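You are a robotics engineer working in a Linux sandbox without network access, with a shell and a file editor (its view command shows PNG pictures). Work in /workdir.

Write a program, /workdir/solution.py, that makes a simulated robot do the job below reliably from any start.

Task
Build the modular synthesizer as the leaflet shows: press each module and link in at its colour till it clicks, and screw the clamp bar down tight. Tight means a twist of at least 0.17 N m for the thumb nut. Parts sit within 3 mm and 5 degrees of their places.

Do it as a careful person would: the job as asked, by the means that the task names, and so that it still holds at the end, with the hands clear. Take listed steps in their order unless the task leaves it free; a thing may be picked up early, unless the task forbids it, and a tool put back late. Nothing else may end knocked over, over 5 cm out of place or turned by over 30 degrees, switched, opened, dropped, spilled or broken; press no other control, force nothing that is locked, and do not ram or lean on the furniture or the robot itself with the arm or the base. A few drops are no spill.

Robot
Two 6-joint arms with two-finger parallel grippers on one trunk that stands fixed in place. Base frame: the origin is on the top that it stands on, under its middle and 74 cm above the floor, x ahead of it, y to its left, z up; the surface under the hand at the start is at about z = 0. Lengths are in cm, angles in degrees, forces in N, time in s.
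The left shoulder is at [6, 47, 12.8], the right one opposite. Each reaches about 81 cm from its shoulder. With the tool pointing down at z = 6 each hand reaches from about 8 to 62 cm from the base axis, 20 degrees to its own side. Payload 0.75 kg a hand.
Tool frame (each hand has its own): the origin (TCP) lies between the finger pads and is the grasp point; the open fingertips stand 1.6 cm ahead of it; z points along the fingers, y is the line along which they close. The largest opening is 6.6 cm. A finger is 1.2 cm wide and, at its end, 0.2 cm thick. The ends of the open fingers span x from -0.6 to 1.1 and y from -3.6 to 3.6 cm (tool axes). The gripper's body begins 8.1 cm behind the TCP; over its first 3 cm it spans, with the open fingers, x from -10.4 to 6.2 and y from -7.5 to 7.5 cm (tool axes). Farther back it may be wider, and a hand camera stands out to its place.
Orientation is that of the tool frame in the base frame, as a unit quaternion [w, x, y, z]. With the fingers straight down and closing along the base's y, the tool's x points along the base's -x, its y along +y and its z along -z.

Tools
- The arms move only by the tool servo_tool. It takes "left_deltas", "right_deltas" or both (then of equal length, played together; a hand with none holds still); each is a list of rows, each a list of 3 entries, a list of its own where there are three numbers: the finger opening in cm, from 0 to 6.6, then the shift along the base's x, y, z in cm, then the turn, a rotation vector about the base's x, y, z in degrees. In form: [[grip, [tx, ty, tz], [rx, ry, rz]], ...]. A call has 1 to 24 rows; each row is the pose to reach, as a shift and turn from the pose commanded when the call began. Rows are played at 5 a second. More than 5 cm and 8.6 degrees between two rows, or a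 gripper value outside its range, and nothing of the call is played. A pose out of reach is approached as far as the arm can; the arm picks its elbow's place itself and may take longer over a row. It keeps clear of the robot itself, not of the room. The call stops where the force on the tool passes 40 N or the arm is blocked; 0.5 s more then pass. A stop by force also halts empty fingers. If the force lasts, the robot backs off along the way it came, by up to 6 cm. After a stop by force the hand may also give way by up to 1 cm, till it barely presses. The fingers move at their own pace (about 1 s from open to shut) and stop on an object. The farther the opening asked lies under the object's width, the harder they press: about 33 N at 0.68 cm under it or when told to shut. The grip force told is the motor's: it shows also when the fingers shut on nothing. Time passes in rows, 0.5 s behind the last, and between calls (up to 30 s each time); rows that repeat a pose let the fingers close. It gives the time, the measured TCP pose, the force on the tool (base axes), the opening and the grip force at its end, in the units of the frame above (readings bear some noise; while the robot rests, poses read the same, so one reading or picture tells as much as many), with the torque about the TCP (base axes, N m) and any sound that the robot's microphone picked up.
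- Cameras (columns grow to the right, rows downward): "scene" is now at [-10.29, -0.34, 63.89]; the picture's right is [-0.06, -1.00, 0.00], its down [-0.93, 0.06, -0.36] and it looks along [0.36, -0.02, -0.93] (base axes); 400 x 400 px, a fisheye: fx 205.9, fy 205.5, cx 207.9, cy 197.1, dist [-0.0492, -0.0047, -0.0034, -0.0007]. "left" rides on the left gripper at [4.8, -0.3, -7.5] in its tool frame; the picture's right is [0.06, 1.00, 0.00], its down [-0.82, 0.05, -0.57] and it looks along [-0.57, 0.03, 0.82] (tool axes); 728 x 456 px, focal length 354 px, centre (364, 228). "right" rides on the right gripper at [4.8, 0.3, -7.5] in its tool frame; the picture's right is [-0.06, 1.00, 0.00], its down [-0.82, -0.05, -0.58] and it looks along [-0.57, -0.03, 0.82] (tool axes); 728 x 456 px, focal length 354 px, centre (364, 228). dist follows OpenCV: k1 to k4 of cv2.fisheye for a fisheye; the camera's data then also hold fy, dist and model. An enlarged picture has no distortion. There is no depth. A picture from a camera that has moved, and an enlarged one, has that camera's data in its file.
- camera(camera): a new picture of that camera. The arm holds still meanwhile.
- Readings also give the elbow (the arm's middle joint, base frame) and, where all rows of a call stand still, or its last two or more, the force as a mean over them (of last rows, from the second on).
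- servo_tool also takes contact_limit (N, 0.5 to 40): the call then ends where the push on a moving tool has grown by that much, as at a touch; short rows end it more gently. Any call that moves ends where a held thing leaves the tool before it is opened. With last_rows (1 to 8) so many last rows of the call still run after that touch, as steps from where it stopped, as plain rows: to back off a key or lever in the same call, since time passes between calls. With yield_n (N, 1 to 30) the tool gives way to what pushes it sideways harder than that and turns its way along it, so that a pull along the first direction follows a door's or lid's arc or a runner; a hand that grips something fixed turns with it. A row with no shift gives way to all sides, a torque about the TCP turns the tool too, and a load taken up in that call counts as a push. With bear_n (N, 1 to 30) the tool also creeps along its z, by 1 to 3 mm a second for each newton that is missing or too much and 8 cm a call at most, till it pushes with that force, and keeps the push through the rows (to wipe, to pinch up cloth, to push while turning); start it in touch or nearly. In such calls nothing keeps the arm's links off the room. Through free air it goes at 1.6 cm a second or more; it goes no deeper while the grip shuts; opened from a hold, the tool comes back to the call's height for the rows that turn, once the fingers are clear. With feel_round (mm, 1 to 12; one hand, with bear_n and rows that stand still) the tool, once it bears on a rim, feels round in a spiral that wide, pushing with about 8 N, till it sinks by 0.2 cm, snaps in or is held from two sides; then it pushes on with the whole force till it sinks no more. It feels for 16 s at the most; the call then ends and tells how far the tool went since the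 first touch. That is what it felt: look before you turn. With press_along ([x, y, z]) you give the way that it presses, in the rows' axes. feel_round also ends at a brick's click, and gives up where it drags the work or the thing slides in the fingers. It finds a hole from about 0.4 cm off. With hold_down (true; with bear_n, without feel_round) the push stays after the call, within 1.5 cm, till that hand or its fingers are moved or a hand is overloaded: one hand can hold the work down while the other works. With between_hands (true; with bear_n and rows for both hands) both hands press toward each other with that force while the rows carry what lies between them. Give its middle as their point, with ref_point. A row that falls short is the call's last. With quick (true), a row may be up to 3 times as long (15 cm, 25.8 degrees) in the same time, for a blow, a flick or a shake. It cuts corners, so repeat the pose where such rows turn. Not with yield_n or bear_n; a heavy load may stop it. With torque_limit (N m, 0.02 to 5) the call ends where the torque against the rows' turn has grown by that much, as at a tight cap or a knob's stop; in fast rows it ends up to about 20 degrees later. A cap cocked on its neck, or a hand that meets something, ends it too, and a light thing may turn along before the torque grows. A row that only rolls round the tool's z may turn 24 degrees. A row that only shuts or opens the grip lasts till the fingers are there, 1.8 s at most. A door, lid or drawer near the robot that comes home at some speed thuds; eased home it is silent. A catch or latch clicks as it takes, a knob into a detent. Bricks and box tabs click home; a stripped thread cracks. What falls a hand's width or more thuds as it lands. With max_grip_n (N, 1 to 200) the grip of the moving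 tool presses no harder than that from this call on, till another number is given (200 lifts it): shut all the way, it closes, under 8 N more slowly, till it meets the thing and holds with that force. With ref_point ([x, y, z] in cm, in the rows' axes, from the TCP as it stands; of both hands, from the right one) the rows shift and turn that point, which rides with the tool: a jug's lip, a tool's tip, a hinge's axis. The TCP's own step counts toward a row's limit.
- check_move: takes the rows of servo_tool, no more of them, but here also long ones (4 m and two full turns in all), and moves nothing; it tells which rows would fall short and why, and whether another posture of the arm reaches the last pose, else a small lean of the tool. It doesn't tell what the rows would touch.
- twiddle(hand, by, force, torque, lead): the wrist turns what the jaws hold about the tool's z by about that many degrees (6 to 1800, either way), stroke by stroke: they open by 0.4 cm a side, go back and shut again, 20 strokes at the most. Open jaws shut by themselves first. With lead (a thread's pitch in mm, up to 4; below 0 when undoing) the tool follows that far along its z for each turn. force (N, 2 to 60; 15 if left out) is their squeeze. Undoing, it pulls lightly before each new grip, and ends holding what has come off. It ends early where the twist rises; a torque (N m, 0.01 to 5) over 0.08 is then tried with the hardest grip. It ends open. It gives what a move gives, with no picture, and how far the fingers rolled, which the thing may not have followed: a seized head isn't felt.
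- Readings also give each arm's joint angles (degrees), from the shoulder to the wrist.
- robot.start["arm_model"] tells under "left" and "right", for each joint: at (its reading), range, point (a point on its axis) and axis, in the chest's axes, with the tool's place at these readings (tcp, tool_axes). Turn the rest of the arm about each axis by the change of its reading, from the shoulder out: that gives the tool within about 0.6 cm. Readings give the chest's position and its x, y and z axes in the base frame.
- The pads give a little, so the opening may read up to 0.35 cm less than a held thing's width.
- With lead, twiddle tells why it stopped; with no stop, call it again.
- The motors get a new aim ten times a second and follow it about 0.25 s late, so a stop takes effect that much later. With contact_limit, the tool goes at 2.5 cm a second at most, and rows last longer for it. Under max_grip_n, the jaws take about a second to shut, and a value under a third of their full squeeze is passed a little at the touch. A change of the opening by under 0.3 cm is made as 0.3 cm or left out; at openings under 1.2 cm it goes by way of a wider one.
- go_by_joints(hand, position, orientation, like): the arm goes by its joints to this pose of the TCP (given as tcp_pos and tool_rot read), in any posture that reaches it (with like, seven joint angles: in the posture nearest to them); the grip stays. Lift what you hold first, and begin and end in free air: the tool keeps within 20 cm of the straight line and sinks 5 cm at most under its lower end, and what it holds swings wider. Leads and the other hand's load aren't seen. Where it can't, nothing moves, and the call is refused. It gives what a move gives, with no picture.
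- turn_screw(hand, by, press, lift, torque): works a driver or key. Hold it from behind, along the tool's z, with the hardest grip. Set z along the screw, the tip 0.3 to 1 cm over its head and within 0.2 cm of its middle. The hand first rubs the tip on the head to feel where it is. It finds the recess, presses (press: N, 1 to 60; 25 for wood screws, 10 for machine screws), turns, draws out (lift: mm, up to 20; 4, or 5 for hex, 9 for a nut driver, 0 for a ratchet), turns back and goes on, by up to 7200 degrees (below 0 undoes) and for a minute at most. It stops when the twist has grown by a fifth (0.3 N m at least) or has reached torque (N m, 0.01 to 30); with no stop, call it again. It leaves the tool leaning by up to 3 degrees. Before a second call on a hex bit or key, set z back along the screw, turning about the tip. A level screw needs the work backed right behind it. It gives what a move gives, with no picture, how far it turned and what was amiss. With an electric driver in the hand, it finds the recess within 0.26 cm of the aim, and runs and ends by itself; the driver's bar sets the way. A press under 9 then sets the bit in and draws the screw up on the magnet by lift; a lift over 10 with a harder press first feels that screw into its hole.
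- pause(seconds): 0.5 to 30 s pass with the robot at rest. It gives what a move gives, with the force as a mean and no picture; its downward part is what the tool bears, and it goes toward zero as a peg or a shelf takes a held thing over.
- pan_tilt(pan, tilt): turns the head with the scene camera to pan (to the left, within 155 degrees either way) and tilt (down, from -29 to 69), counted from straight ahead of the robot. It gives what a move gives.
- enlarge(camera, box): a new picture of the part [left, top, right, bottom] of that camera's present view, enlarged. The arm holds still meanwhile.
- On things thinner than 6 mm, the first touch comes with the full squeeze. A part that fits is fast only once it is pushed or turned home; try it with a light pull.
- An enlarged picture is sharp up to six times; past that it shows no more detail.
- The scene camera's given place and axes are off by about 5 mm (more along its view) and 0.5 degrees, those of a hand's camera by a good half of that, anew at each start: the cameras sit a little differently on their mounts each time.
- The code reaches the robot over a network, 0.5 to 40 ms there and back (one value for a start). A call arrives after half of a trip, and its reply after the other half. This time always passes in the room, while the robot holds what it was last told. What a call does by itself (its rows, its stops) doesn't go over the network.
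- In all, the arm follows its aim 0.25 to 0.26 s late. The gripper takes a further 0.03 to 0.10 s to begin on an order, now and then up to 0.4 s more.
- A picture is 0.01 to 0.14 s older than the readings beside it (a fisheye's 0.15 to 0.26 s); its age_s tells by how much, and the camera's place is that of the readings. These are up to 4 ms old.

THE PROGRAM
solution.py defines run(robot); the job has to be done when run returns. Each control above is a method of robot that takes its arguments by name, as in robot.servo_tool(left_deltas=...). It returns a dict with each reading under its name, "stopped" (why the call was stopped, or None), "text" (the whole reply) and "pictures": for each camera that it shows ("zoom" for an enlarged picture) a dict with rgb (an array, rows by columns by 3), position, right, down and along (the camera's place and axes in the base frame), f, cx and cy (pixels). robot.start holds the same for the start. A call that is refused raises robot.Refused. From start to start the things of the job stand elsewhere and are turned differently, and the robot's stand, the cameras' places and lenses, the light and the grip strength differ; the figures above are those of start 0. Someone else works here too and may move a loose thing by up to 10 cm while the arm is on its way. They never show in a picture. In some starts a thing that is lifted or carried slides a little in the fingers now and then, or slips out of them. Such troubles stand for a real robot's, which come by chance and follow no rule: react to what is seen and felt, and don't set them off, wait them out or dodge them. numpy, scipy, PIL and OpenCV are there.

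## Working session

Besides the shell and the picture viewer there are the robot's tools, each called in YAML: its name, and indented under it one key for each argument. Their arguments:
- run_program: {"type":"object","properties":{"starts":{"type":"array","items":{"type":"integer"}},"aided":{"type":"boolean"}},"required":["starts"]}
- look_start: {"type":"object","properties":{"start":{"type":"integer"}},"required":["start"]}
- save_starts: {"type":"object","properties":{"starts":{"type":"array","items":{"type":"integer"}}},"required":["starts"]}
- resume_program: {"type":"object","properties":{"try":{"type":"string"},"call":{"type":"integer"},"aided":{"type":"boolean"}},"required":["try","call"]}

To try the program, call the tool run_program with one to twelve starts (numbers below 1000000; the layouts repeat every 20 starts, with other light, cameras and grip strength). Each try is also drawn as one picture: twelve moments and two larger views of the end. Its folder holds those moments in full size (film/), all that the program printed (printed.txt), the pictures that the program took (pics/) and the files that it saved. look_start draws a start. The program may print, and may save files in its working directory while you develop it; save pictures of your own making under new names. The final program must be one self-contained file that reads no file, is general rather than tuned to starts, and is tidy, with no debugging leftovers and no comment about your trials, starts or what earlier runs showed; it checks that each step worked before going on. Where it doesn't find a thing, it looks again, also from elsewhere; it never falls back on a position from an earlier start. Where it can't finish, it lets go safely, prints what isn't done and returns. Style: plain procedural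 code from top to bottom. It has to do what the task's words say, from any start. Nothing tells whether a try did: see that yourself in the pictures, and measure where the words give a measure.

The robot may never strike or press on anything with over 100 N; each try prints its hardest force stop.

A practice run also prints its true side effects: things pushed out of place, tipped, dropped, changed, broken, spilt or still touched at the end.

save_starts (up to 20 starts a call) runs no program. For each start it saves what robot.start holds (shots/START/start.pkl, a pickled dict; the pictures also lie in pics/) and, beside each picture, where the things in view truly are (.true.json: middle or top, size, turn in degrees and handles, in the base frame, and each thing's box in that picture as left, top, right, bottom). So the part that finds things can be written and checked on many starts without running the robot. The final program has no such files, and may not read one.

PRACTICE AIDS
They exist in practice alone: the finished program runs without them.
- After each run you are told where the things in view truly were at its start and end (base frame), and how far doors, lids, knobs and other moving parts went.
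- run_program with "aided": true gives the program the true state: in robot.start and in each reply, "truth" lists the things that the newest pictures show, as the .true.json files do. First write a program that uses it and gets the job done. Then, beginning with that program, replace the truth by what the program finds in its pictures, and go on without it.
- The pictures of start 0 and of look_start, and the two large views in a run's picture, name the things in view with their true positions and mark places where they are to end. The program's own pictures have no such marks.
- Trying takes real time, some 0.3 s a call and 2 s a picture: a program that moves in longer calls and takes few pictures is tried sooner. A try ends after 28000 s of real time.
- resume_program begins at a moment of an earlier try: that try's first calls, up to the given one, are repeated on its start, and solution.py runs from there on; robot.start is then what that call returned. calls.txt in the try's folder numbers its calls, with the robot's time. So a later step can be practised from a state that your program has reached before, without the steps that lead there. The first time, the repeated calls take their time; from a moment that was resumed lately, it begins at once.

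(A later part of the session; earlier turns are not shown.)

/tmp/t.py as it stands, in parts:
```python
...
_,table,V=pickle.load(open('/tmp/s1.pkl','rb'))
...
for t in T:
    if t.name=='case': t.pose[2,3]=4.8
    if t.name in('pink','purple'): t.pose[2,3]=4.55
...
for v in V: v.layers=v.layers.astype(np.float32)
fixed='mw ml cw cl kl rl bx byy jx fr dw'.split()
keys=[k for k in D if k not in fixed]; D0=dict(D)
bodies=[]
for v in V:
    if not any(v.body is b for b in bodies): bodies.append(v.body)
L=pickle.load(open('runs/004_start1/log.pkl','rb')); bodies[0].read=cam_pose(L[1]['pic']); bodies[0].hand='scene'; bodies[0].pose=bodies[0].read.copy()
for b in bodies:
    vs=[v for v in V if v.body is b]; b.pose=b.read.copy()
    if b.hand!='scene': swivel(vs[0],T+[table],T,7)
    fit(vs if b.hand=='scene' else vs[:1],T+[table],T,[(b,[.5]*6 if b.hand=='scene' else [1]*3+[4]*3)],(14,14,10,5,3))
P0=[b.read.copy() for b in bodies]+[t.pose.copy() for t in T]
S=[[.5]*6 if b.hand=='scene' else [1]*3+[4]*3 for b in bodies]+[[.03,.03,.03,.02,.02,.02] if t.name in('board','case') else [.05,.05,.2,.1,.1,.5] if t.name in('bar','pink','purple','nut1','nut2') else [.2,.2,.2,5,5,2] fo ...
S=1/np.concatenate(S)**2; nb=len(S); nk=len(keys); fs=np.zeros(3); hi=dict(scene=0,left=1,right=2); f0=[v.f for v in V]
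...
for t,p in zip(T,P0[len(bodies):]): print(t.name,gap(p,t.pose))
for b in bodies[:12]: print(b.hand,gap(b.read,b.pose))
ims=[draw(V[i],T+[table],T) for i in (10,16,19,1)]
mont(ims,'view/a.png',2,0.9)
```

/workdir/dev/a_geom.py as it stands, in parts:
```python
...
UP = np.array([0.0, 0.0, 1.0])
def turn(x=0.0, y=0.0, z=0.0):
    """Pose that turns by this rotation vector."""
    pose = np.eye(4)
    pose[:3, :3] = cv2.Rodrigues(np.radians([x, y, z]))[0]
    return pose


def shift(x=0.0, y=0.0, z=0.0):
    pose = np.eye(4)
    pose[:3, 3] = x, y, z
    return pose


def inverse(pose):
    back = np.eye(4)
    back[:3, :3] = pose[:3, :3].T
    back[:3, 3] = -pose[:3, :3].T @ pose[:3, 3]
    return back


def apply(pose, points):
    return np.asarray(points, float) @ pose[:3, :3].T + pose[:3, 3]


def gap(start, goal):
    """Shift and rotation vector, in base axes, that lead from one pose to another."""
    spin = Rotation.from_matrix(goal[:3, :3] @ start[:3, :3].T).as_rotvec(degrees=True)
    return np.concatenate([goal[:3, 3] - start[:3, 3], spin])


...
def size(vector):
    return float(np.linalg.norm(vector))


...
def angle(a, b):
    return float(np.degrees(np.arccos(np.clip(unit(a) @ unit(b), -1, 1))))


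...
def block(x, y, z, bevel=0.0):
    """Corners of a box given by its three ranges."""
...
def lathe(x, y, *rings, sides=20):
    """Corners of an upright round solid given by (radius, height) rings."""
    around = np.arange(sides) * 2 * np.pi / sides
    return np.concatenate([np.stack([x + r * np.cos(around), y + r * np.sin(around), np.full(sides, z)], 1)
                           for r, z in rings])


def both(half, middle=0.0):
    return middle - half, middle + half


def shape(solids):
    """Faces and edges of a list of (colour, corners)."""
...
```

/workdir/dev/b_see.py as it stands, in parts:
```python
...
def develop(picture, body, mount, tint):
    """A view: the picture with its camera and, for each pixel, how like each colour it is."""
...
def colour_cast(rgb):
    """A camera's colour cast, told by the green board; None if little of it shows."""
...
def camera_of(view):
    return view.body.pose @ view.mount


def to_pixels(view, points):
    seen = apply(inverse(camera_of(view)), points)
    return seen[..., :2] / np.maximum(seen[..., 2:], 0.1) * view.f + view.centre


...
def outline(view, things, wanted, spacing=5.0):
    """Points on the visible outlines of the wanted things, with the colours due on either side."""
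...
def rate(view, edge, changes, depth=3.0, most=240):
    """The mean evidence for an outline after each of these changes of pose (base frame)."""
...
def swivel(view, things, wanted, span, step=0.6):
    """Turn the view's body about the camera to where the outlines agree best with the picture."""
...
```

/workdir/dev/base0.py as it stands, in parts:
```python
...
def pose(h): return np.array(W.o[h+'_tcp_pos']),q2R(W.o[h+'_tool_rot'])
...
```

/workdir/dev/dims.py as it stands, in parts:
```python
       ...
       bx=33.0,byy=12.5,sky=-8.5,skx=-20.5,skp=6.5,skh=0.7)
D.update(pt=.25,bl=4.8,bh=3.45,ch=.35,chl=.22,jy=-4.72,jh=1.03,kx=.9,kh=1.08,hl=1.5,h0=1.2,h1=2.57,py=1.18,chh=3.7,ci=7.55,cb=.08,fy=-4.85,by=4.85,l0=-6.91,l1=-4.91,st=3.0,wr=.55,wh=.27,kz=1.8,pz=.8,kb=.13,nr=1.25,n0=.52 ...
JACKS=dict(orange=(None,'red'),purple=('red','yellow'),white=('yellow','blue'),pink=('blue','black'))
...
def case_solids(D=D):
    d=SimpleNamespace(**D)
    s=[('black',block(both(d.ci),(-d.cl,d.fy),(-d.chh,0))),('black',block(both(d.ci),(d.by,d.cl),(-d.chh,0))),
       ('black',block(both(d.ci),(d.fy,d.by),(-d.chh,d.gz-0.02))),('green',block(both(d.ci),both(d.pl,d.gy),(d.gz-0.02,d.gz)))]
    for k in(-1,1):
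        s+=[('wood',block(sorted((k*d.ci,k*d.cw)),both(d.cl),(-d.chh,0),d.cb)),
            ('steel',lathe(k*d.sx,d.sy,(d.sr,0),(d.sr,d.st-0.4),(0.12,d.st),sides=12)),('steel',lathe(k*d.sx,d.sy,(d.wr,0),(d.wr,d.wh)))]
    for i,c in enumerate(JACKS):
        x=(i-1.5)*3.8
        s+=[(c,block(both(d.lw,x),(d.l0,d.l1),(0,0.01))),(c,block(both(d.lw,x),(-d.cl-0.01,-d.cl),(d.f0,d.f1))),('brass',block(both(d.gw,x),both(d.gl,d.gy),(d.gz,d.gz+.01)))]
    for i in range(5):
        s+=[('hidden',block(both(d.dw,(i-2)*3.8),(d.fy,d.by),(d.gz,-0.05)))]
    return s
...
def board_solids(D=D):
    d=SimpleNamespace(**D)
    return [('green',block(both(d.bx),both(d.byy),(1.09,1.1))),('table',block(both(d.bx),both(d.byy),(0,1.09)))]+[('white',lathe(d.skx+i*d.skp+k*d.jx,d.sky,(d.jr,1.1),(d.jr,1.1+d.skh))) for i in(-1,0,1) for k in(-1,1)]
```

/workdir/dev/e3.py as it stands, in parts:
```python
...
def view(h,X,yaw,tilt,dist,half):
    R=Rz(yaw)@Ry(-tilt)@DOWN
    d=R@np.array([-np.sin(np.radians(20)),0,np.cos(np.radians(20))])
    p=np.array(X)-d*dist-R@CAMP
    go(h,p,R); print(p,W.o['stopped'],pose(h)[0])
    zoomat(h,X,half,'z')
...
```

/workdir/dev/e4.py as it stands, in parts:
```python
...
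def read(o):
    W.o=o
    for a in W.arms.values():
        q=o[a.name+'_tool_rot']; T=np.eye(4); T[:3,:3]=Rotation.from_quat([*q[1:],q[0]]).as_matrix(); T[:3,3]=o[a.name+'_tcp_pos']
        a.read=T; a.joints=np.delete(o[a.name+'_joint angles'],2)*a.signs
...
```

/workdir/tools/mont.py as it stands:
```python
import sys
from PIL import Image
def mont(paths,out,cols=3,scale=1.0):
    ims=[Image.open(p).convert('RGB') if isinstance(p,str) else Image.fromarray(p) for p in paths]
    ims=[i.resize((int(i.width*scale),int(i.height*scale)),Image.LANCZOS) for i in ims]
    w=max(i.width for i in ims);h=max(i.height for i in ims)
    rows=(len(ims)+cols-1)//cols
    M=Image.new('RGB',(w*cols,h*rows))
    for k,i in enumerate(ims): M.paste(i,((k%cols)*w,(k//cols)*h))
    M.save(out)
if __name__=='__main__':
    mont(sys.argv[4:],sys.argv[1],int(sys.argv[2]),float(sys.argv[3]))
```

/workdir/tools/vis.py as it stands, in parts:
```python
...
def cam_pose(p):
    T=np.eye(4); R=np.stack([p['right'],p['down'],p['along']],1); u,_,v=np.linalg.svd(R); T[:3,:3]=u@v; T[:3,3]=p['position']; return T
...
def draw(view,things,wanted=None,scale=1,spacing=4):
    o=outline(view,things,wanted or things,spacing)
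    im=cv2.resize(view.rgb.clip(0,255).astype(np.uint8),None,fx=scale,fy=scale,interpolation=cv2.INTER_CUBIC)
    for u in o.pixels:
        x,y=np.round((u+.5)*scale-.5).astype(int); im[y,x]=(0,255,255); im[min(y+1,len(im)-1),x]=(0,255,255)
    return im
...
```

View /workdir/view/a.png

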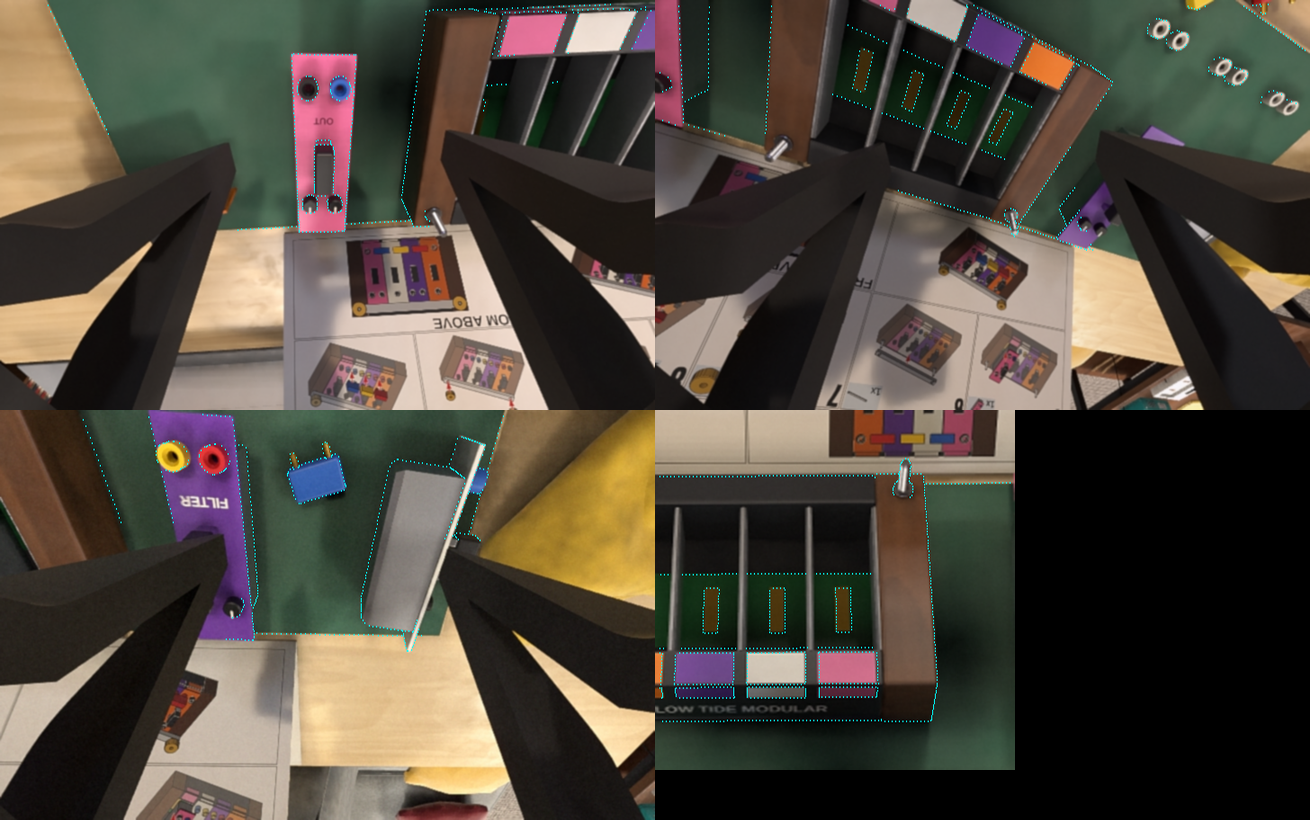

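```bash
cd /workdir; python3 - <<'EOF'
s=open('/tmp/t.py').read()
s=s.replace("bodies=[]\n","L=pickle.load(open('runs/004_start1/log.pkl','rb'))\nfor v,l in zip(V,L[1:11]): v.body=SimpleNamespace(hand='scene',read=cam_pose(l['pic']),pose=cam_pose(l['pic']))\nbodies=[]\n")
s=s.replace("[.5]*6 if","[.2]*3+[.7]*3 if").replace("bodies[:12]","bodies[:14]").replace("ims=[draw(V[i],T+[table],T) for i in (10,16,19,1)]","ims=[draw(V[i],T+[table],T) for i in (10,19)]")
s=s.replace("fit(vs if","if b.hand=='scene': swivel(vs[0],T+[table],T,1,.1)\n    fit(vs if")
open('/tmp/t.py','w').write(s)
EOF
python3 /tmp/t.py
```

```text
26268 0.6120579880170224 [-1.27 -0.1  -1.35]
pt=0.28 bw=1.62 bl=4.83 bh=3.48 ch=0.41 chl=0.22 jy=-4.73 jr=0.58 jh=1.06 ky=3.43 kx=0.90 kr=0.53 kh=1.08 hw=0.59 hl=1.49 hy=-0.01 h0=1.18 h1=2.56 py=1.18 pw=0.21 px=0.46 chh=3.90 ci=7.69 cb=-0.07 fy=-4.95 by=4.85 lw=1.55 l0=-7.00 l1=-5.06 sx=9.13 sy=5.81 sr=0.29 st=2.76 wr=0.57 wh=0.40 gw=0.43 gl=1.55 gz=-3.58 pl=2.55 kw=0.62 kz=1.83 pr=0.20 pz=0.79 kb=0.14 nr=1.29 n0=0.45 n1=1.51 nh=0.32 nc=0.75 rw=0.72 rh=0.84 rx=9.02 rr=0.40 sky=-8.70 skx=-20.71 skp=6.58 skh=0.87 gy=0.08 f0=-1.41 f1=-0.35
board [ 0.03  0.04 -0.27  0.03  0.04 -0.03]
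case [ 0.06  0.02  0.3  -0.02 -0.01  0.03]
purple [-0.01  0.22 -0.1   0.07 -0.22 -0.22]
pink [ 0.12 -0.2  -0.13 -0.02 -0.3   0.24]
orange [ 0.15 -0.28 -0.13  1.18 -4.1   0.18]
white [ 0.09  0.29 -0.03  4.08 -1.15  0.14]
bar [-0.13 -0.17 -0.3  -0.02 -0.02 -0.05]
nut1 [-0.18 -0.11 -0.27  0.02 -0.02 -0.11]
nut2 [-0.02 -0.01  0.07  0.   -0.    0.  ]
red [-0.2   0.3  -0.2  -1.86  1.5  -0.21]
yellow [-0.3   0.09 -0.13 -0.2   0.21 -0.3 ]
blue [-0.02  0.22 -0.18 -0.27  0.31  0.04]
scene [ 0.23  0.09  0.34  0.04  0.62 -0.23]
scene [ 0.2   0.07  0.25  0.03  0.58 -0.17]
scene [-0.45  0.26 -0.28  0.11 -0.04 -0.45]
scene [-0.04 -0.2  -0.04  0.19  0.25 -0.04]
scene [-0.31  0.47 -0.12 -0.14  0.05 -0.42]
scene [ 0.06 -0.08 -0.13  0.25  0.23 -0.25]
scene [-0.01 -0.01 -0.02  0.24  0.37 -0.27]
scene [-0.08 -0.02  0.05  0.19  0.35 -0.3 ]
scene [ 0.    0.17  0.01  0.12  0.44 -0.36]
scene [-0.02 -0.01 -0.02  0.18  0.38 -0.3 ]
right [-0.39  0.12 -0.28  2.68 -0.74  1.57]
right [-0.15 -0.08 -0.21  2.53 -1.87  1.16]
right [-0.48  0.27 -0.15  1.79 -0.94  1.09]
right [-0.56  0.33 -0.27  2.78 -1.51  1.42]
```

View /workdir/view/a.png

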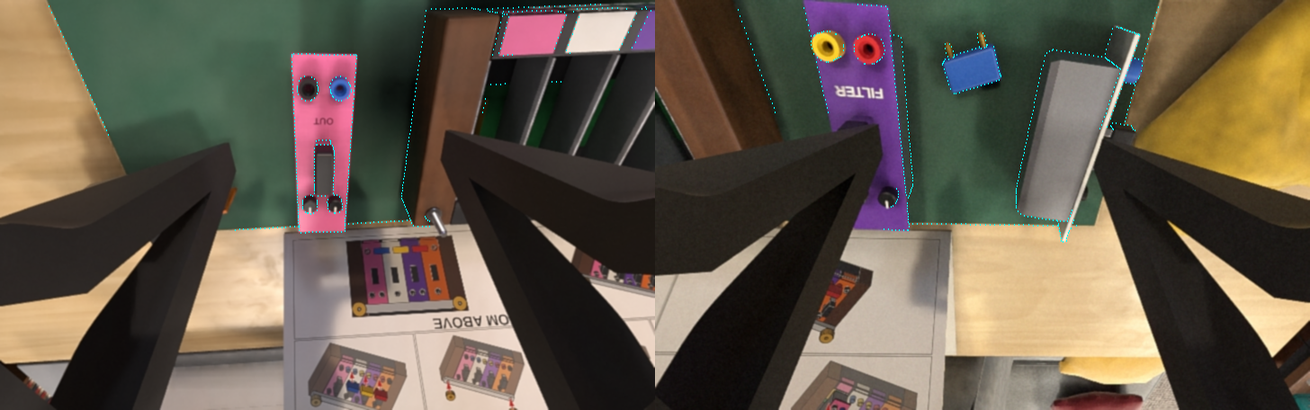

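```bash
cd /workdir; python3 - <<'EOF'
s=open('dev/dims.py').read()
s=s.replace("('green',block(both(d.bx),both(d.byy),(1.09,1.1))),('table',block(both(d.bx),both(d.byy),(0,1.09)))","('green',block(both(d.gx),both(d.gyy),(1.09,1.1))),('table',block(both(d.bx),both(d.byy),(0,1.09)))")
s=s.replace("gy=0.0,f0=-1.1,f1=-0.3,","gy=0.0,f0=-1.4,f1=-0.35,gx=32.85,gyy=12.35,sky=-8.55,skh=.8,skp=6.5,ct=0.0,")
s=s.replace("both(d.cl),(-d.chh,0),d.cb","both(d.cl),(-d.chh,d.ct),d.cb").replace("st=3.0,","st=2.8,")
open('dev/dims.py','w').write(s)
s=open('/tmp/t.py').read()
s=s.replace("t.pose[2,3]=4.8","t.pose[2,3]=5.0").replace("[.03,.03,.03,.02,.02,.02] if t.name in('board','case')","[.005,.005,.005 if t.name=='board' else .3,.005,.005,.005] if t.name in('board','case')").replace("[.05,.05,.2,.1,.1,.5]","[.005,.005,.2,.01,.01,.1]")
s=s.replace("fixed='mw ml cw cl kl rl bx byy jx fr dw'","fixed='bx byy jx fr dw'").replace("bodies[:14]","bodies[:10:3]")
open('/tmp/t.py','w').write(s)
EOF
python3 /tmp/t.py
```

```text
27073 0.5568630738696774 [-0.48 -0.22 -0.28]
mw=1.81 ml=6.38 pt=0.26 bw=1.61 bl=4.80 bh=3.46 ch=0.40 chl=0.22 jy=-4.70 jr=0.58 jh=1.05 ky=3.41 kx=0.90 kr=0.53 kh=1.06 hw=0.59 hl=1.48 hy=0.01 h0=1.21 h1=2.54 py=1.18 pw=0.20 px=0.47 cw=10.28 cl=6.99 chh=3.91 ci=7.48 cb=0.09 fy=-4.92 by=4.85 lw=1.54 l0=-6.93 l1=-5.02 sx=9.01 sy=5.72 sr=0.29 st=2.63 wr=0.56 wh=0.31 gw=0.43 gl=1.53 gz=-3.49 pl=2.52 kl=1.50 kw=0.62 kz=1.83 pr=0.19 pz=0.79 kb=0.15 nr=1.27 n0=0.52 n1=1.56 nh=0.32 nc=0.74 rl=9.97 rw=0.70 rh=0.86 rx=8.99 rr=0.39 sky=-8.50 skx=-20.51 skp=6.51 skh=0.89 gy=0.05 f0=-1.32 f1=-0.28 gx=32.73 gyy=12.23 ct=0.01
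board [-0.  0. -0.  0. -0.  0.]
case [ 0.   -0.    0.41 -0.    0.   -0.  ]
purple [ 0.    0.01  0.06  0.   -0.   -0.07]
pink [ 0.   -0.01  0.1  -0.    0.   -0.01]
orange [-0.05 -0.06  0.08  1.   -3.25  0.12]
white [ 0.   -0.02  0.04  1.27  0.34  0.37]
bar [-0.   -0.    0.13 -0.   -0.    0.01]
nut1 [ 0.   -0.    0.16  0.    0.   -0.  ]
nut2 [-0.   -0.    0.12  0.   -0.    0.  ]
red [ 0.03  0.07  0.06 -1.79  0.98 -0.45]
yellow [-0.07 -0.12  0.12 -0.44  0.34 -0.35]
blue [-0.07 -0.03  0.06 -0.78  0.39  0.18]
scene [ 0.02  0.17  0.32  0.02  0.33 -0.3 ]
scene [ 0.08  0.14  0.2   0.03  0.36 -0.21]
scene [ 0.05 -0.03 -0.05  0.15  0.21 -0.22]
scene [-0.01 -0.03 -0.07  0.19  0.17 -0.26]
```

View /workdir/view/a.png

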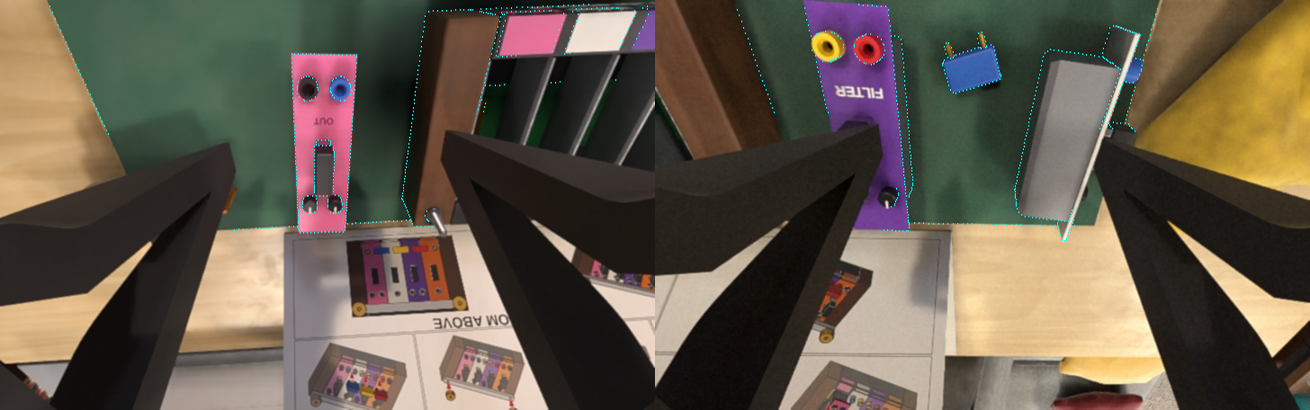

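```bash
cd /workdir; cat >> /tmp/t.py <<'EOF'
def en(im): return (255*(im/255.)**.55).astype(np.uint8)
ims=[en(draw(V[10],T+[table],T,3)[0:840,1250:2050]), en(cv2.resize(draw(V[27],T+[table],T,2)[300:912,300:1250],None,fx=.84,fy=.84))]
mont(ims,'view/a.png',2,0.85)
EOF
python3 /tmp/t.py >/dev/null
```

```text
(no output)
```

View /workdir/view/a.png

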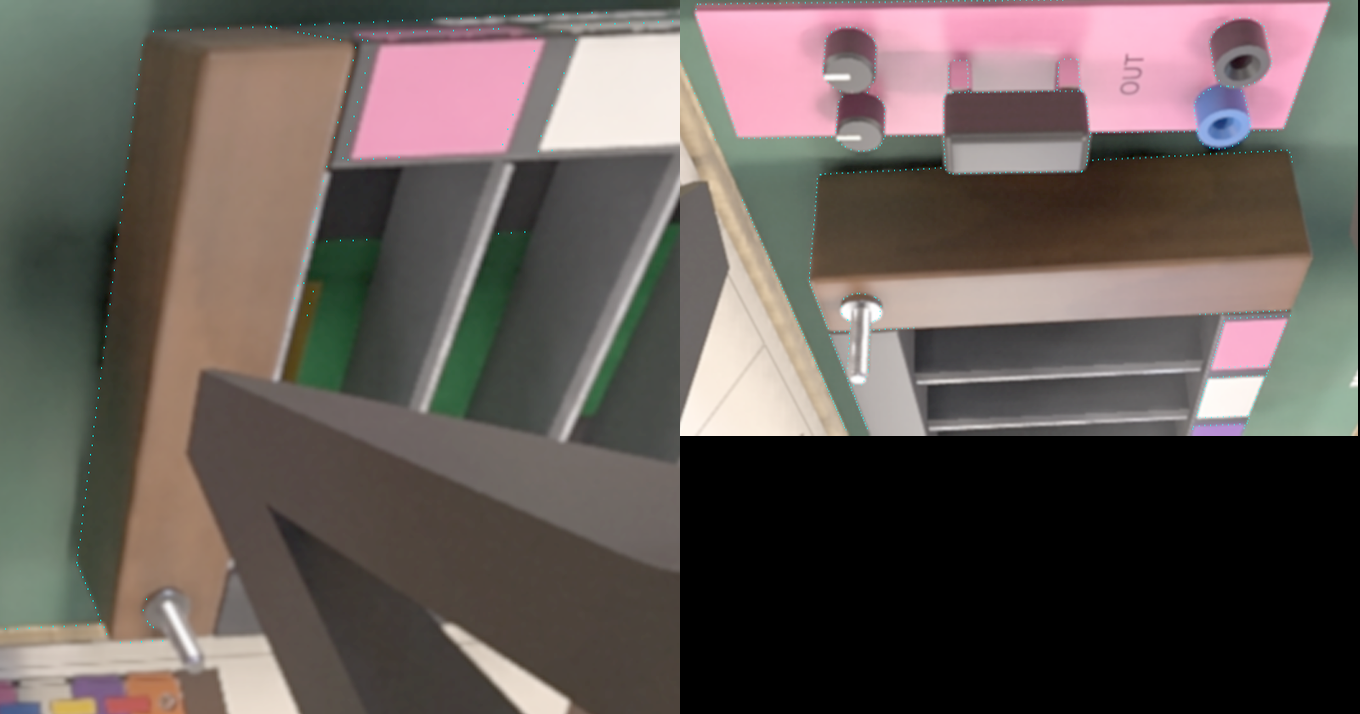

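```bash
cd /workdir; cat > dev/a2_parts.py <<'EOF'
# ---------------------------------------------------------------- the kit

# The leaflet's order, which is also that of the bays, with the colours of each module's two jacks.
MODULES = {"orange": (None, "red"), "purple": ("red", "yellow"), "white": ("yellow", "blue"), "pink": ("blue", "black")}
LINKS = ("blue", "yellow", "red")
BOARD_TOP, CASE_TOP, PANEL, BODY, JACK_TOP, JACK_ROW, PITCH = 1.1, 4.2, 0.25, 3.45, 1.05, -4.7, 3.8
STUD_X, STUD_Y, STUD_TOP, BAR_HEIGHT, PIN = 9.0, 5.75, 2.6, 0.9, 0.8


def module_solids(colour):
    """Origin: the middle of the panel's underside; the jacks lie toward -y."""
    solids = [(colour, block(both(1.8), both(6.4), (0, PANEL))),
              ("steel", np.concatenate([block(both(1.62), both(4.8), (0.4 - BODY, 0)),
                                        block(both(1.22), both(4.58), (-BODY,))])),
              ("black", block(both(0.6), both(1.5), (1.2, 2.55), 0.1))]
    for side, jack in zip((-1, 1), MODULES[colour]):
        solids += [("black", lathe(0.9 * side, 3.4, (0.53, PANEL), (0.53, 1.06))),
                   ("any", block(both(0.47), both(0.2, 1.18 * side), (PANEL, 1.2)))]
        if jack:
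            solids.append((jack, lathe(0.95 * side, JACK_ROW, (0.59, PANEL), (0.59, JACK_TOP))))
    return solids


def case_solids():
    """Origin: the middle of its top; the colour labels lie toward -y."""
    solids = [("black", block(both(7.5), (-7, -4.9), (-3.9, 0))), ("black", block(both(7.5), (4.9, 7), (-3.9, 0))),
              ("black", block(both(7.5), both(4.9), (-3.9, -3.52))), ("green", block(both(7.5), both(2.5), (-3.52, -3.5)))]
    for side in (-1, 1):
        solids += [("wood", block((7.5 * side, 10.3 * side), both(7), (-3.9, 0), 0.09)),
                   ("steel", lathe(STUD_X * side, STUD_Y, (0.29, 0), (0.29, 2.2), (0.12, STUD_TOP), sides=12)),
                   ("steel", lathe(STUD_X * side, STUD_Y, (0.56, 0), (0.56, PANEL)))]
    for bay, colour in enumerate(MODULES):
        x = (bay - 1.5) * PITCH
        solids += [(colour, block(both(1.55, x), (-6.93, -5.02), (0, 0.01))),
                   (colour, block(both(1.55, x), (-7.01, -7), (-1.3, -0.28))),
                   ("brass", block(both(0.43, x), both(1.52), (-3.5, -3.49)))]
    return solids + [("hidden", block(both(0.15, k * PITCH), both(4.9), (-3.5, -0.05))) for k in range(-2, 3)]


def link_solids(colour):
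    """Origin: between the roots of the pins, which point down."""
    pins = [("brass", lathe(x, 0, (0.08, -PIN), (0.2, 0.2 - PIN), (0.2, 0), sides=8)) for x in both(0.95)]
    return [(colour, block(both(1.5), both(0.61), (0, 1.82), 0.15))] + pins


def nut_solids():
    """Origin: the middle of its underside."""
    return [("brass", lathe(0, 0, (1.26, 0.5), (1.26, 1.5), (1.2, 1.55))), ("brass", lathe(0, 0, (0.74, 0), (0.74, 0.5))),
            ("hole", lathe(0, 0, (0.32, 1.55), (0.32, 1.56)))]


def bar_solids():
    """Origin: the middle of its underside."""
    holes = [("hole", lathe(x, 0, (0.4, BAR_HEIGHT), (0.4, BAR_HEIGHT + 0.01))) for x in both(STUD_X)]
    return [("steel", block(both(10), both(0.7), (0, BAR_HEIGHT)))] + holes


def board_solids():
    """Origin: the middle of its underside. It bears three pairs of sockets and two rests for the bar."""
    sockets = [("white", lathe(x + side, -8.5, (0.59, BOARD_TOP), (0.59, 1.9))) for x in (-27, -20.5, -14) for side in both(0.95)]
    rests = [("white", block(both(0.4, x), both(0.95, -10), (BOARD_TOP, 1.9))) for x in (15.5, 25.5)]
    return [("green", block(both(32.76), both(12.26), (BOARD_TOP - 0.01, BOARD_TOP))),
            ("table", block(both(33), both(12.5), (0, BOARD_TOP - 0.01)))] + sockets + rests


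def leaflet_solids():
    """A tent of card; origin: the middle of its footprint."""
    return [("white", np.concatenate([block(both(21), both(9.65), (0,)), block(both(21), both(0.1), (26.5,))]))]


def finger_solids(width, margin):
    """The two fingers at this opening, in the tool frame."""
    sections = ((1.6 + margin, (-0.35, 0.85), (0, 0.25)), (-4.6, (-2.9, 3.1), (0.35, 2.6)), (-6.6, (-2.9, 3.1), (0.4, 2.7)))
    grow = np.array([-margin, margin])
    corners = np.concatenate([block(x + grow, y + grow + width / 2, (z,)) for z, x, y in sections])
    return [("hidden", corners * [1, side, 1]) for side in (-1, 1)]


# How a part may lie on a level surface: poses with the part's middle over the origin.
RESTS = {
    "case": [shift(z=CASE_TOP)],
    "module": [shift(z=BODY)] + [shift(0.45 * side, 0, 1.8) @ turn(y=93.5 * side) for side in (-1, 1)],
    "link": [shift(0, 0.5, 0.61) @ turn(x=90), shift(z=PIN)],
    "nut": [np.eye(4)],
    "bar": [np.eye(4), shift(z=0.8)],
}
MIDDLES = {"case": (0, 0, -2), "module": (0, 0, -0.45), "link": (0, 0, 0.5), "nut": (0, 0, 0.8), "bar": (0, 0, 0.45)}


def new_thing(name, kind, solids):
    return SimpleNamespace(name=name, kind=kind, shape=shape(solids), pose=None, seat=None, match=0.0, sighted=0)


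def middle(thing):
    return apply(thing.pose, MIDDLES[thing.kind])

EOF
cat > dev/d_find.py <<'EOF'
# ---------------------------------------------------------------- finding the parts

GRID = 0.2
PLAN_X, PLAN_Y = np.arange(-4, 56, GRID), np.arange(-62, 62, GRID)
LEVEL = (2, 2, 0.05, 0.3, 0.3, 8)
LOOSE = (1, 1, 0.5, 10, 10, 8)
SIGNS = {"case": (("wood",), 15), "bar": (("steel",), 8), "nut": (("brass",), 1.2), "link": ((), 0.8), "module": (("steel",), 3)}


def stitch(pictures, f=800.0):
    """Enlargements from one standpoint share their image plane: join them into one picture."""
    spans = np.array([[(np.array(corner) - (p["cx"], p["cy"])) / p["f"] for corner in ((0, 0), p["rgb"].shape[1::-1])]
                      for p in pictures]) * f
    low, extent = spans[:, 0].min(0), tuple(np.ceil(np.ptp(spans.reshape(-1, 2), axis=0)).astype(int))
    total, weight = 0.0, 1e-6
    for picture, span in zip(pictures, spans):
        zoom = f / picture["f"]
        warp = np.column_stack([np.eye(2) * zoom, span[0] - low + (zoom - 1) / 2])
        fade = np.outer(*(np.bartlett(n) ** 4 for n in picture["rgb"].shape[:2]))[..., None]
        layer = cv2.warpAffine(np.dstack([picture["rgb"] * fade, fade]), warp, extent)
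        total, weight = total + layer[..., :3], weight + layer[..., 3:]
    return {**pictures[-1], "rgb": (total / weight).astype(np.uint8), "f": f, "cx": -low[0], "cy": -low[1]}


def plan(view, image, height):
    """An image of the view as seen from above, for things at this height."""
    x, y = np.meshgrid(PLAN_X, PLAN_Y, indexing="ij")
    pixels = to_pixels(view, np.dstack([x, y, np.full(x.shape, height)])).astype(np.float32)
    return cv2.remap(image, pixels, None, cv2.INTER_LINEAR)


def patches(mask, least):
    """The cells (x, y) of each patch of a plan that covers at least this area, largest first."""
    count, labels, stats, _ = cv2.connectedComponentsWithStats(mask.astype(np.uint8))
    order = [k for k in np.argsort(-stats[:, 4]) if k and stats[k, 4] * GRID ** 2 >= least]
    return [np.argwhere(labels == k) * GRID + (PLAN_X[0], PLAN_Y[0]) for k in order]


def silhouette(view, things, grow):
    mask = np.zeros(view.rgb.shape[:2], np.uint8)
    for thing in things:
        pixels = to_pixels(view, apply(thing.pose, thing.shape.corners))
        cv2.fillConvexPoly(mask, cv2.convexHull(pixels.astype(np.int32)), 1)
    return cv2.dilate(mask, np.ones((grow, grow), np.uint8))


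def ground(world, x, y):
    """The height of what a thing would lie on here."""
    local = apply(inverse(world.board.pose), (x, y, 0))
    return BOARD_TOP if abs(local[0]) < 33 and abs(local[1]) < 12.5 else 0.0


def standing(world, but=None):
    """Everything whose place is known, except for what a hand holds."""
    held = [arm.load for arm in world.arms]
    return [t for t in (*world.fixed, *world.parts.values())
            if t.pose is not None and t is not but and not any(t is h for h in held)]


def merit(thing):
    """Worth of a fit: outline points that matched, less a share for those that didn't."""
    return thing.sighted * (thing.match - 0.3)


def hunt(world, view, thing, spot, radius):
    """Try the ways that a part can lie about a spot; it is left at the pose that suits the view best."""
    others, rated = standing(world, thing), []
    scale = view.f / size(camera_of(view)[:3, 3] - (*spot, 2))
    depth = max(3.0, 0.2 * scale)
    steps = np.arange(-radius, radius + 0.01, max(depth / scale, radius / 9))
    period = {"nut": 20, "link": 180 * 2, "bar": 180}.get(thing.kind, 360)
    twists = {"nut": (0,), "link": (-5, 5), "module": (-6.7, 0, 6.7)}.get(thing.kind, (-8, -4, 0, 4, 8))
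    changes = np.array([shift(spot[0] + x, spot[1] + y) @ turn(z=twist) @ shift(-spot[0], -spot[1])
                        for x, y, twist in itertools.product(steps, steps, twists)])
    for rest, yaw in itertools.product(RESTS[thing.kind], range(0, period, 20)):
        thing.pose = shift(*spot, ground(world, *spot)) @ turn(z=yaw) @ rest
        edge = outline(view, world.fixed[:2], [thing], 4.0)
        if len(edge.owner) > 8:
            scores = rate(view, edge, changes, depth, 120)
            rated.append((scores.max(), changes[scores.argmax()] @ thing.pose))
    results = [(-np.inf, thing.pose, 0, 0.0)]
    for _, thing.pose in sorted(rated, key=lambda entry: -entry[0])[:5]:
        fit([view], others, [thing], [(thing, LEVEL if thing.kind in ("case", "bar") else LOOSE)], (8, 5, 3))
        results.append((merit(thing), thing.pose, thing.sighted, thing.match))
    best, thing.pose, thing.sighted, thing.match = max(results, key=lambda entry: entry[0])
    return best


def find_board(world, view):
    """Place the board, which also corrects the head camera's pose, and the leaflet behind it."""
    board, leaflet = world.board, world.leaflet
    mask = cv2.morphologyEx((plan(view, view.layers[LAYERS["green"]], BOARD_TOP) > 0.5).astype(np.uint8),
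                            cv2.MORPH_OPEN, np.ones((5, 5), np.uint8))
    found = patches(mask, 300)
    if not found:
        return False
    centre, sides, yaw = cv2.minAreaRect(found[0].astype(np.float32))
    board.pose = shift(*centre) @ turn(z=(yaw + 90 * (sides[0] < sides[1])) % 180 - 180)
    fit([view], standing(world), [board], [(board, (2, 2, 0.01, 0.01, 0.01, 3)), (view.body, [0.4] * 6)], (14, 8, 4))
    leaflet.pose = board.pose @ shift(y=23.4)
    changes = np.array([shift(*board.pose[:3, :2] @ step) for step in
                        itertools.product(np.arange(-16, 16, 0.3), np.arange(-3, 3, 0.3))])
    leaflet.pose = changes[rate(view, outline(view, world.fixed[:2], [leaflet]), changes).argmax()] @ leaflet.pose
    return board.match > 0.25


def find_clutter(world, view):
    """Large patches on the table that are no part of the kit count as obstacles."""
    known = silhouette(view, [t for t in standing(world) if t is not world.table and t.kind != "clutter"], 9)
    bare = np.maximum(view.layers[LAYERS["table"]], view.layers[LAYERS["white"]])
    odd = plan(view, ((bare < 0.3) & (known == 0)).astype(np.uint8), 0.0)
    odd[(PLAN_X < 16) | (PLAN_X > 46)] = 0
    heaps = [cells for cells in patches(cv2.morphologyEx(odd, cv2.MORPH_OPEN, np.ones((13, 13), np.uint8)), 60)]
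    world.fixed = [t for t in world.fixed if t.kind != "clutter"]
    for cells in heaps:
        hull, centre = cv2.convexHull(cells.astype(np.float32))[:, 0], cells.mean(0)
        rings = [np.column_stack([centre + (hull - centre) * part, np.full(len(hull), z)]) for part, z in ((1, 0), (1, 3), (0.5, 9))]
        world.fixed.append(new_thing("clutter", "clutter", [("any", np.concatenate(rings))]))
        world.fixed[-1].pose = np.eye(4)


def find_part(world, view, part):
    """Search the whole view for a part, among the patches that nothing else explains."""
    part.pose = None
    colours, least = SIGNS[part.kind]
    colours = (*colours, part.name) if part.name in COLOURS else colours
    others = [t for t in standing(world) if t is not world.table and t is not world.board]
    like = np.max([view.layers[LAYERS[name]] for name in colours], axis=0) * (1 - silhouette(view, others, 3))
    height = {"case": 4.5, "module": 4.0, "bar": 2.8}.get(part.kind, 1.7)
    mask = (plan(view, like, height) > 0.5).astype(np.uint8)
    mask[(PLAN_X < 0) | (PLAN_X > 51)] = 0
    clean, join = {"case": (7, 85), "module": (3, 9), "bar": (4, 5)}.get(part.kind, (3, 3))
    mask = cv2.morphologyEx(mask, cv2.MORPH_OPEN, np.ones((clean, clean), np.uint8))
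    mask = cv2.morphologyEx(mask, cv2.MORPH_CLOSE, np.ones((join, join), np.uint8))
    span = size(np.ptp(part.shape.corners, axis=0))
    results = [(0.0, None)]
    for cells in patches(mask, least)[:12]:
        centre, sides, _ = cv2.minAreaRect(cells.astype(np.float32))
        if 0.3 * span < max(sides) < 2 * span:
            results.append((hunt(world, view, part, centre, 0.5 + 0.17 * span), part.pose))
    best, part.pose = max(results, key=lambda entry: entry[0])
    return best > 0

EOF
cat > tools/vis.py <<'EOF'
import pickle,sys,json,time,copy,glob
sys.path.insert(0,'/workdir/tools')
from mont import mont
for f in ('a_geom','a2_parts','b_see','c_kin','d_find'): exec(open(f'/workdir/dev/{f}.py').read())
np.set_printoptions(precision=2,suppress=True,linewidth=160)
def cam_pose(p):
    T=np.eye(4); R=np.stack([p['right'],p['down'],p['along']],1); u,_,v=np.linalg.svd(R); T[:3,:3]=u@v; T[:3,3]=p['position']; return T
def read_pose(o,h):
    q=o[h+'_tool_rot']; T=np.eye(4); T[:3,:3]=Rotation.from_quat([*q[1:],q[0]]).as_matrix(); T[:3,3]=o[h+'_tcp_pos']; return T
def mkview(p,body=None,mount=np.eye(4),tint=np.ones(3)):
    return develop(p,body or SimpleNamespace(pose=cam_pose(p)),mount,tint)
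def draw(view,things,wanted=None,scale=1,spacing=4):
    o=outline(view,things,wanted or things,spacing)
    im=cv2.resize(view.rgb.clip(0,255).astype(np.uint8),None,fx=scale,fy=scale,interpolation=cv2.INTER_CUBIC)
    for u in o.pixels:
        x,y=np.round((u+.5)*scale-.5).astype(int); im[y,x]=(0,255,255); im[min(y+1,len(im)-1),x]=(0,255,255)
    return im
def mkworld():
    w=SimpleNamespace(arms=[])
    w.table=new_thing('table','table',[('table',block((-15,62),both(72),(-2,0)))]); w.table.pose=np.eye(4)
    w.board=new_thing('board','board',board_solids()); w.leaflet=new_thing('leaflet','leaflet',leaflet_solids())
    w.fixed=[w.table,w.board,w.leaflet]
    P=[new_thing('case','case',case_solids())]+[new_thing(c,'module',module_solids(c)) for c in ('orange','purple','pink','white')]+[new_thing('bar','bar',bar_solids())]+[new_thing(c,'link',link_solids(c)) for c in LINKS]+[new_thing(f'nut {i}','nut',nut_solids()) for i in (1,2)]
    w.parts={p.name:p for p in P}; return w
def truth_of(L,name):
    key={'case':'synthesizer case','bar':'clamp bar','nut 1':'nut','nut 2':'nut','board':'board','leaflet':'leaflet'}.get(name,name+' shorting' if name in LINKS else name+' ')
    return list({tuple(t['centre']):t for l in L for t in (l.get('truth') or []) if key in t['name']}.values())
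EOF
cat > /tmp/t.py <<'EOF'
exec(open('tools/vis.py').read())
ims=[]
for f in sorted(glob.glob('runs/007_*/log.pkl')):
    L=pickle.load(open(f,'rb')); t0=time.time()
    p=stitch([l['pic'] for l in L if l['tag']=='tile']); v=mkview(p,tint=colour_cast(p['rgb'])); w=mkworld()
    ok=find_board(w,v); print(f[9:16],ok,gap(cam_pose(p),v.body.pose),w.board.pose[:2,3]-truth_of(L,'board')[0]['centre'][:2],round(w.board.match,2),w.leaflet.pose[:2,3]-truth_of(L,'leaflet')[0]['centre'][:2])
    out=[]
    for part in w.parts.values():
        if part.name=='blue': find_clutter(w,v)
        if find_part(w,v,part):
            fit([v],standing(w),[part],[(part,[1e-3]*6)],(3,))
            tr=min(truth_of(L,part.name),key=lambda t:size(middle(part)-t['centre']))
            d=middle(part)-tr['centre']; out.append(f"{part.name}:{size(d[:2]):.1f}/{d[2]:.1f} t{angle(part.pose[:3,2],UP)-tr['tilt']:.0f} m{part.match:.2f}")
        else: out.append(part.name+' NONE')
    print('   ',' | '.join(out),round(time.time()-t0,1))
    pickle.dump((w,v.body),open('/tmp/w_'+f[9:16].strip('/')+'.pkl','wb'))
    ims.append(draw(v,standing(w),standing(w)[1:]))
print(ims[0].shape)
mont(ims[1:2]+ims[3:4],'view/a.png',1,1)
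EOF
python3 /tmp/t.py
```

```text
start0/ True [-0.04  0.01  0.2   0.09 -0.48  0.01] [  0.92 -14.36] 0.37 [ 3.09 -1.35]
    case NONE | orange:1.3/-0.1 t0 m0.44 | purple:1.6/-0.1 t3 m0.58 | pink:1.4/-0.1 t-1 m0.57 | white:2.2/-1.1 t3 m0.35 | bar:1.2/-0.1 t0 m0.84 | blue:1.8/0.6 t-84 m0.84 | yellow:1.6/-0.1 t2 m0.92 | red:1.6/-0.3 t0 m0.92 | nut 1:1.4/-0.1 t-177 m0.93 | nut 2:1.4/-0.2 t-12 m0.62 20.7
start11 True [-0.01  0.01 -0.31 -0.16 -0.23  0.01] [-0.18  0.24] 0.7 [1.62 0.35]
    case NONE | orange:0.3/-0.0 t0 m0.59 | purple:0.5/-0.4 t1 m0.72 | pink:0.2/-0.1 t0 m0.74 | white:0.5/-0.3 t1 m0.63 | bar:0.2/-0.1 t0 m0.92 | blue:1.0/0.7 t-75 m1.00 | yellow:0.8/-0.5 t30 m0.92 | red:0.3/-0.4 t-8 m0.84 | nut 1:0.3/0.1 t2 m1.00 | nut 2:0.2/-0.3 t-11 m0.64 16.0
start12 True [-0.06  0.    1.17  0.07 -0.57 -0.  ] [ 0.02 -0.14] 0.72 [ 1.82 -0.24]
    case NONE | orange:0.2/0.1 t0 m0.72 | purple:0.1/-0.1 t1 m0.73 | pink:0.3/-0.1 t0 m0.69 | white:25.8/0.1 t12 m0.49 | bar:0.3/-0.0 t0 m0.93 | blue:0.0/-0.1 t-0 m0.91 | yellow:0.2/-0.3 t6 m0.97 | red:0.2/0.0 t-5 m1.00 | nut 1:0.2/0.1 t2 m1.00 | nut 2:0.3/-0.1 t1 m0.96 17.6
start14 True [0.02 0.   0.01 0.03 0.28 0.  ] [0.28 0.24] 0.69 [2.38 0.24]
    case NONE | orange:13.5/0.1 t26 m0.50 | purple:0.8/-0.3 t1 m0.66 | pink NONE | white:0.8/-0.3 t1 m0.64 | bar:0.3/-0.1 t0 m0.98 | blue:0.6/-0.1 t2 m0.72 | yellow:0.5/-0.1 t1 m0.96 | red:0.5/-0.1 t-4 m0.84 | nut 1:0.4/0.0 t2 m1.00 | nut 2:0.4/-0.1 t2 m0.71 15.6
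start16 True [-0.01  0.01  0.19 -0.15  0.    0.  ] [-0.34  0.48] 0.69 [0.45 0.87]
    case NONE | orange:0.5/-0.2 t2 m0.56 | purple:0.8/0.0 t1 m0.71 | pink:0.5/0.2 t1 m0.61 | white:0.8/-0.0 t1 m0.68 | bar:0.3/-0.1 t0 m0.90 | blue:1.4/0.7 t-78 m0.96 | yellow:0.4/-0.5 t-4 m0.88 | red:0.7/-0.0 t-4 m0.69 | nut 1:0.3/-0.1 t1 m0.96 | nut 2:0.5/-0.2 t-8 m0.68 15.5
start19 True [-0.   -0.01  0.04  0.01  0.01 -0.  ] [  0.85 -17.95] 0.35 [ 1.5  -0.93]
    case NONE | orange:1.1/-0.1 t0 m0.72 | purple:1.7/-1.0 t-1 m0.51 | pink:1.0/-0.0 t0 m0.73 | white:1.9/-1.2 t2 m0.62 | bar:1.4/-0.8 t0 m0.93 | blue NONE | yellow:1.1/-0.1 t1 m0.96 | red:1.2/0.6 t-77 m0.88 | nut 1:1.0/-0.0 t0 m1.00 | nut 2:0.9/0.0 t2 m1.00 17.9
start2/ True [-0.02 -0.03  0.51  0.52 -0.11 -0.01] [0.31 0.17] 0.71 [0.91 0.17]
    case NONE | orange:0.3/0.4 t0 m0.64 | purple:0.8/-0.4 t1 m0.71 | pink:0.3/0.0 t0 m0.74 | white:0.8/-0.2 t1 m0.64 | bar:0.3/-0.1 t0 m0.90 | blue:0.6/-0.0 t1 m0.66 | yellow:0.4/-0.0 t-0 m0.73 | red:0.5/0.7 t-74 m0.96 | nut 1:0.3/0.1 t2 m1.00 | nut 2:0.4/-0.1 t1 m1.00 15.9
start6/ True [-0.    0.01 -0.26 -0.11 -0.19  0.  ] [0.69 0.7 ] 0.76 [2.49 0.87]
    case NONE | orange:1.0/-0.1 t-0 m0.68 | purple:1.3/-0.3 t1 m0.66 | pink:0.9/-0.0 t0 m0.57 | white:1.1/-0.1 t0 m0.44 | bar:1.0/-0.1 t0 m0.98 | blue:1.0/-0.0 t-1 m0.91 | yellow:0.9/-0.0 t-0 m0.74 | red:1.1/-0.1 t-3 m0.93 | nut 1:0.9/0.2 t2 m1.00 | nut 2:1.0/-0.0 t3 m0.93 14.6
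(882, 1459, 3)
```

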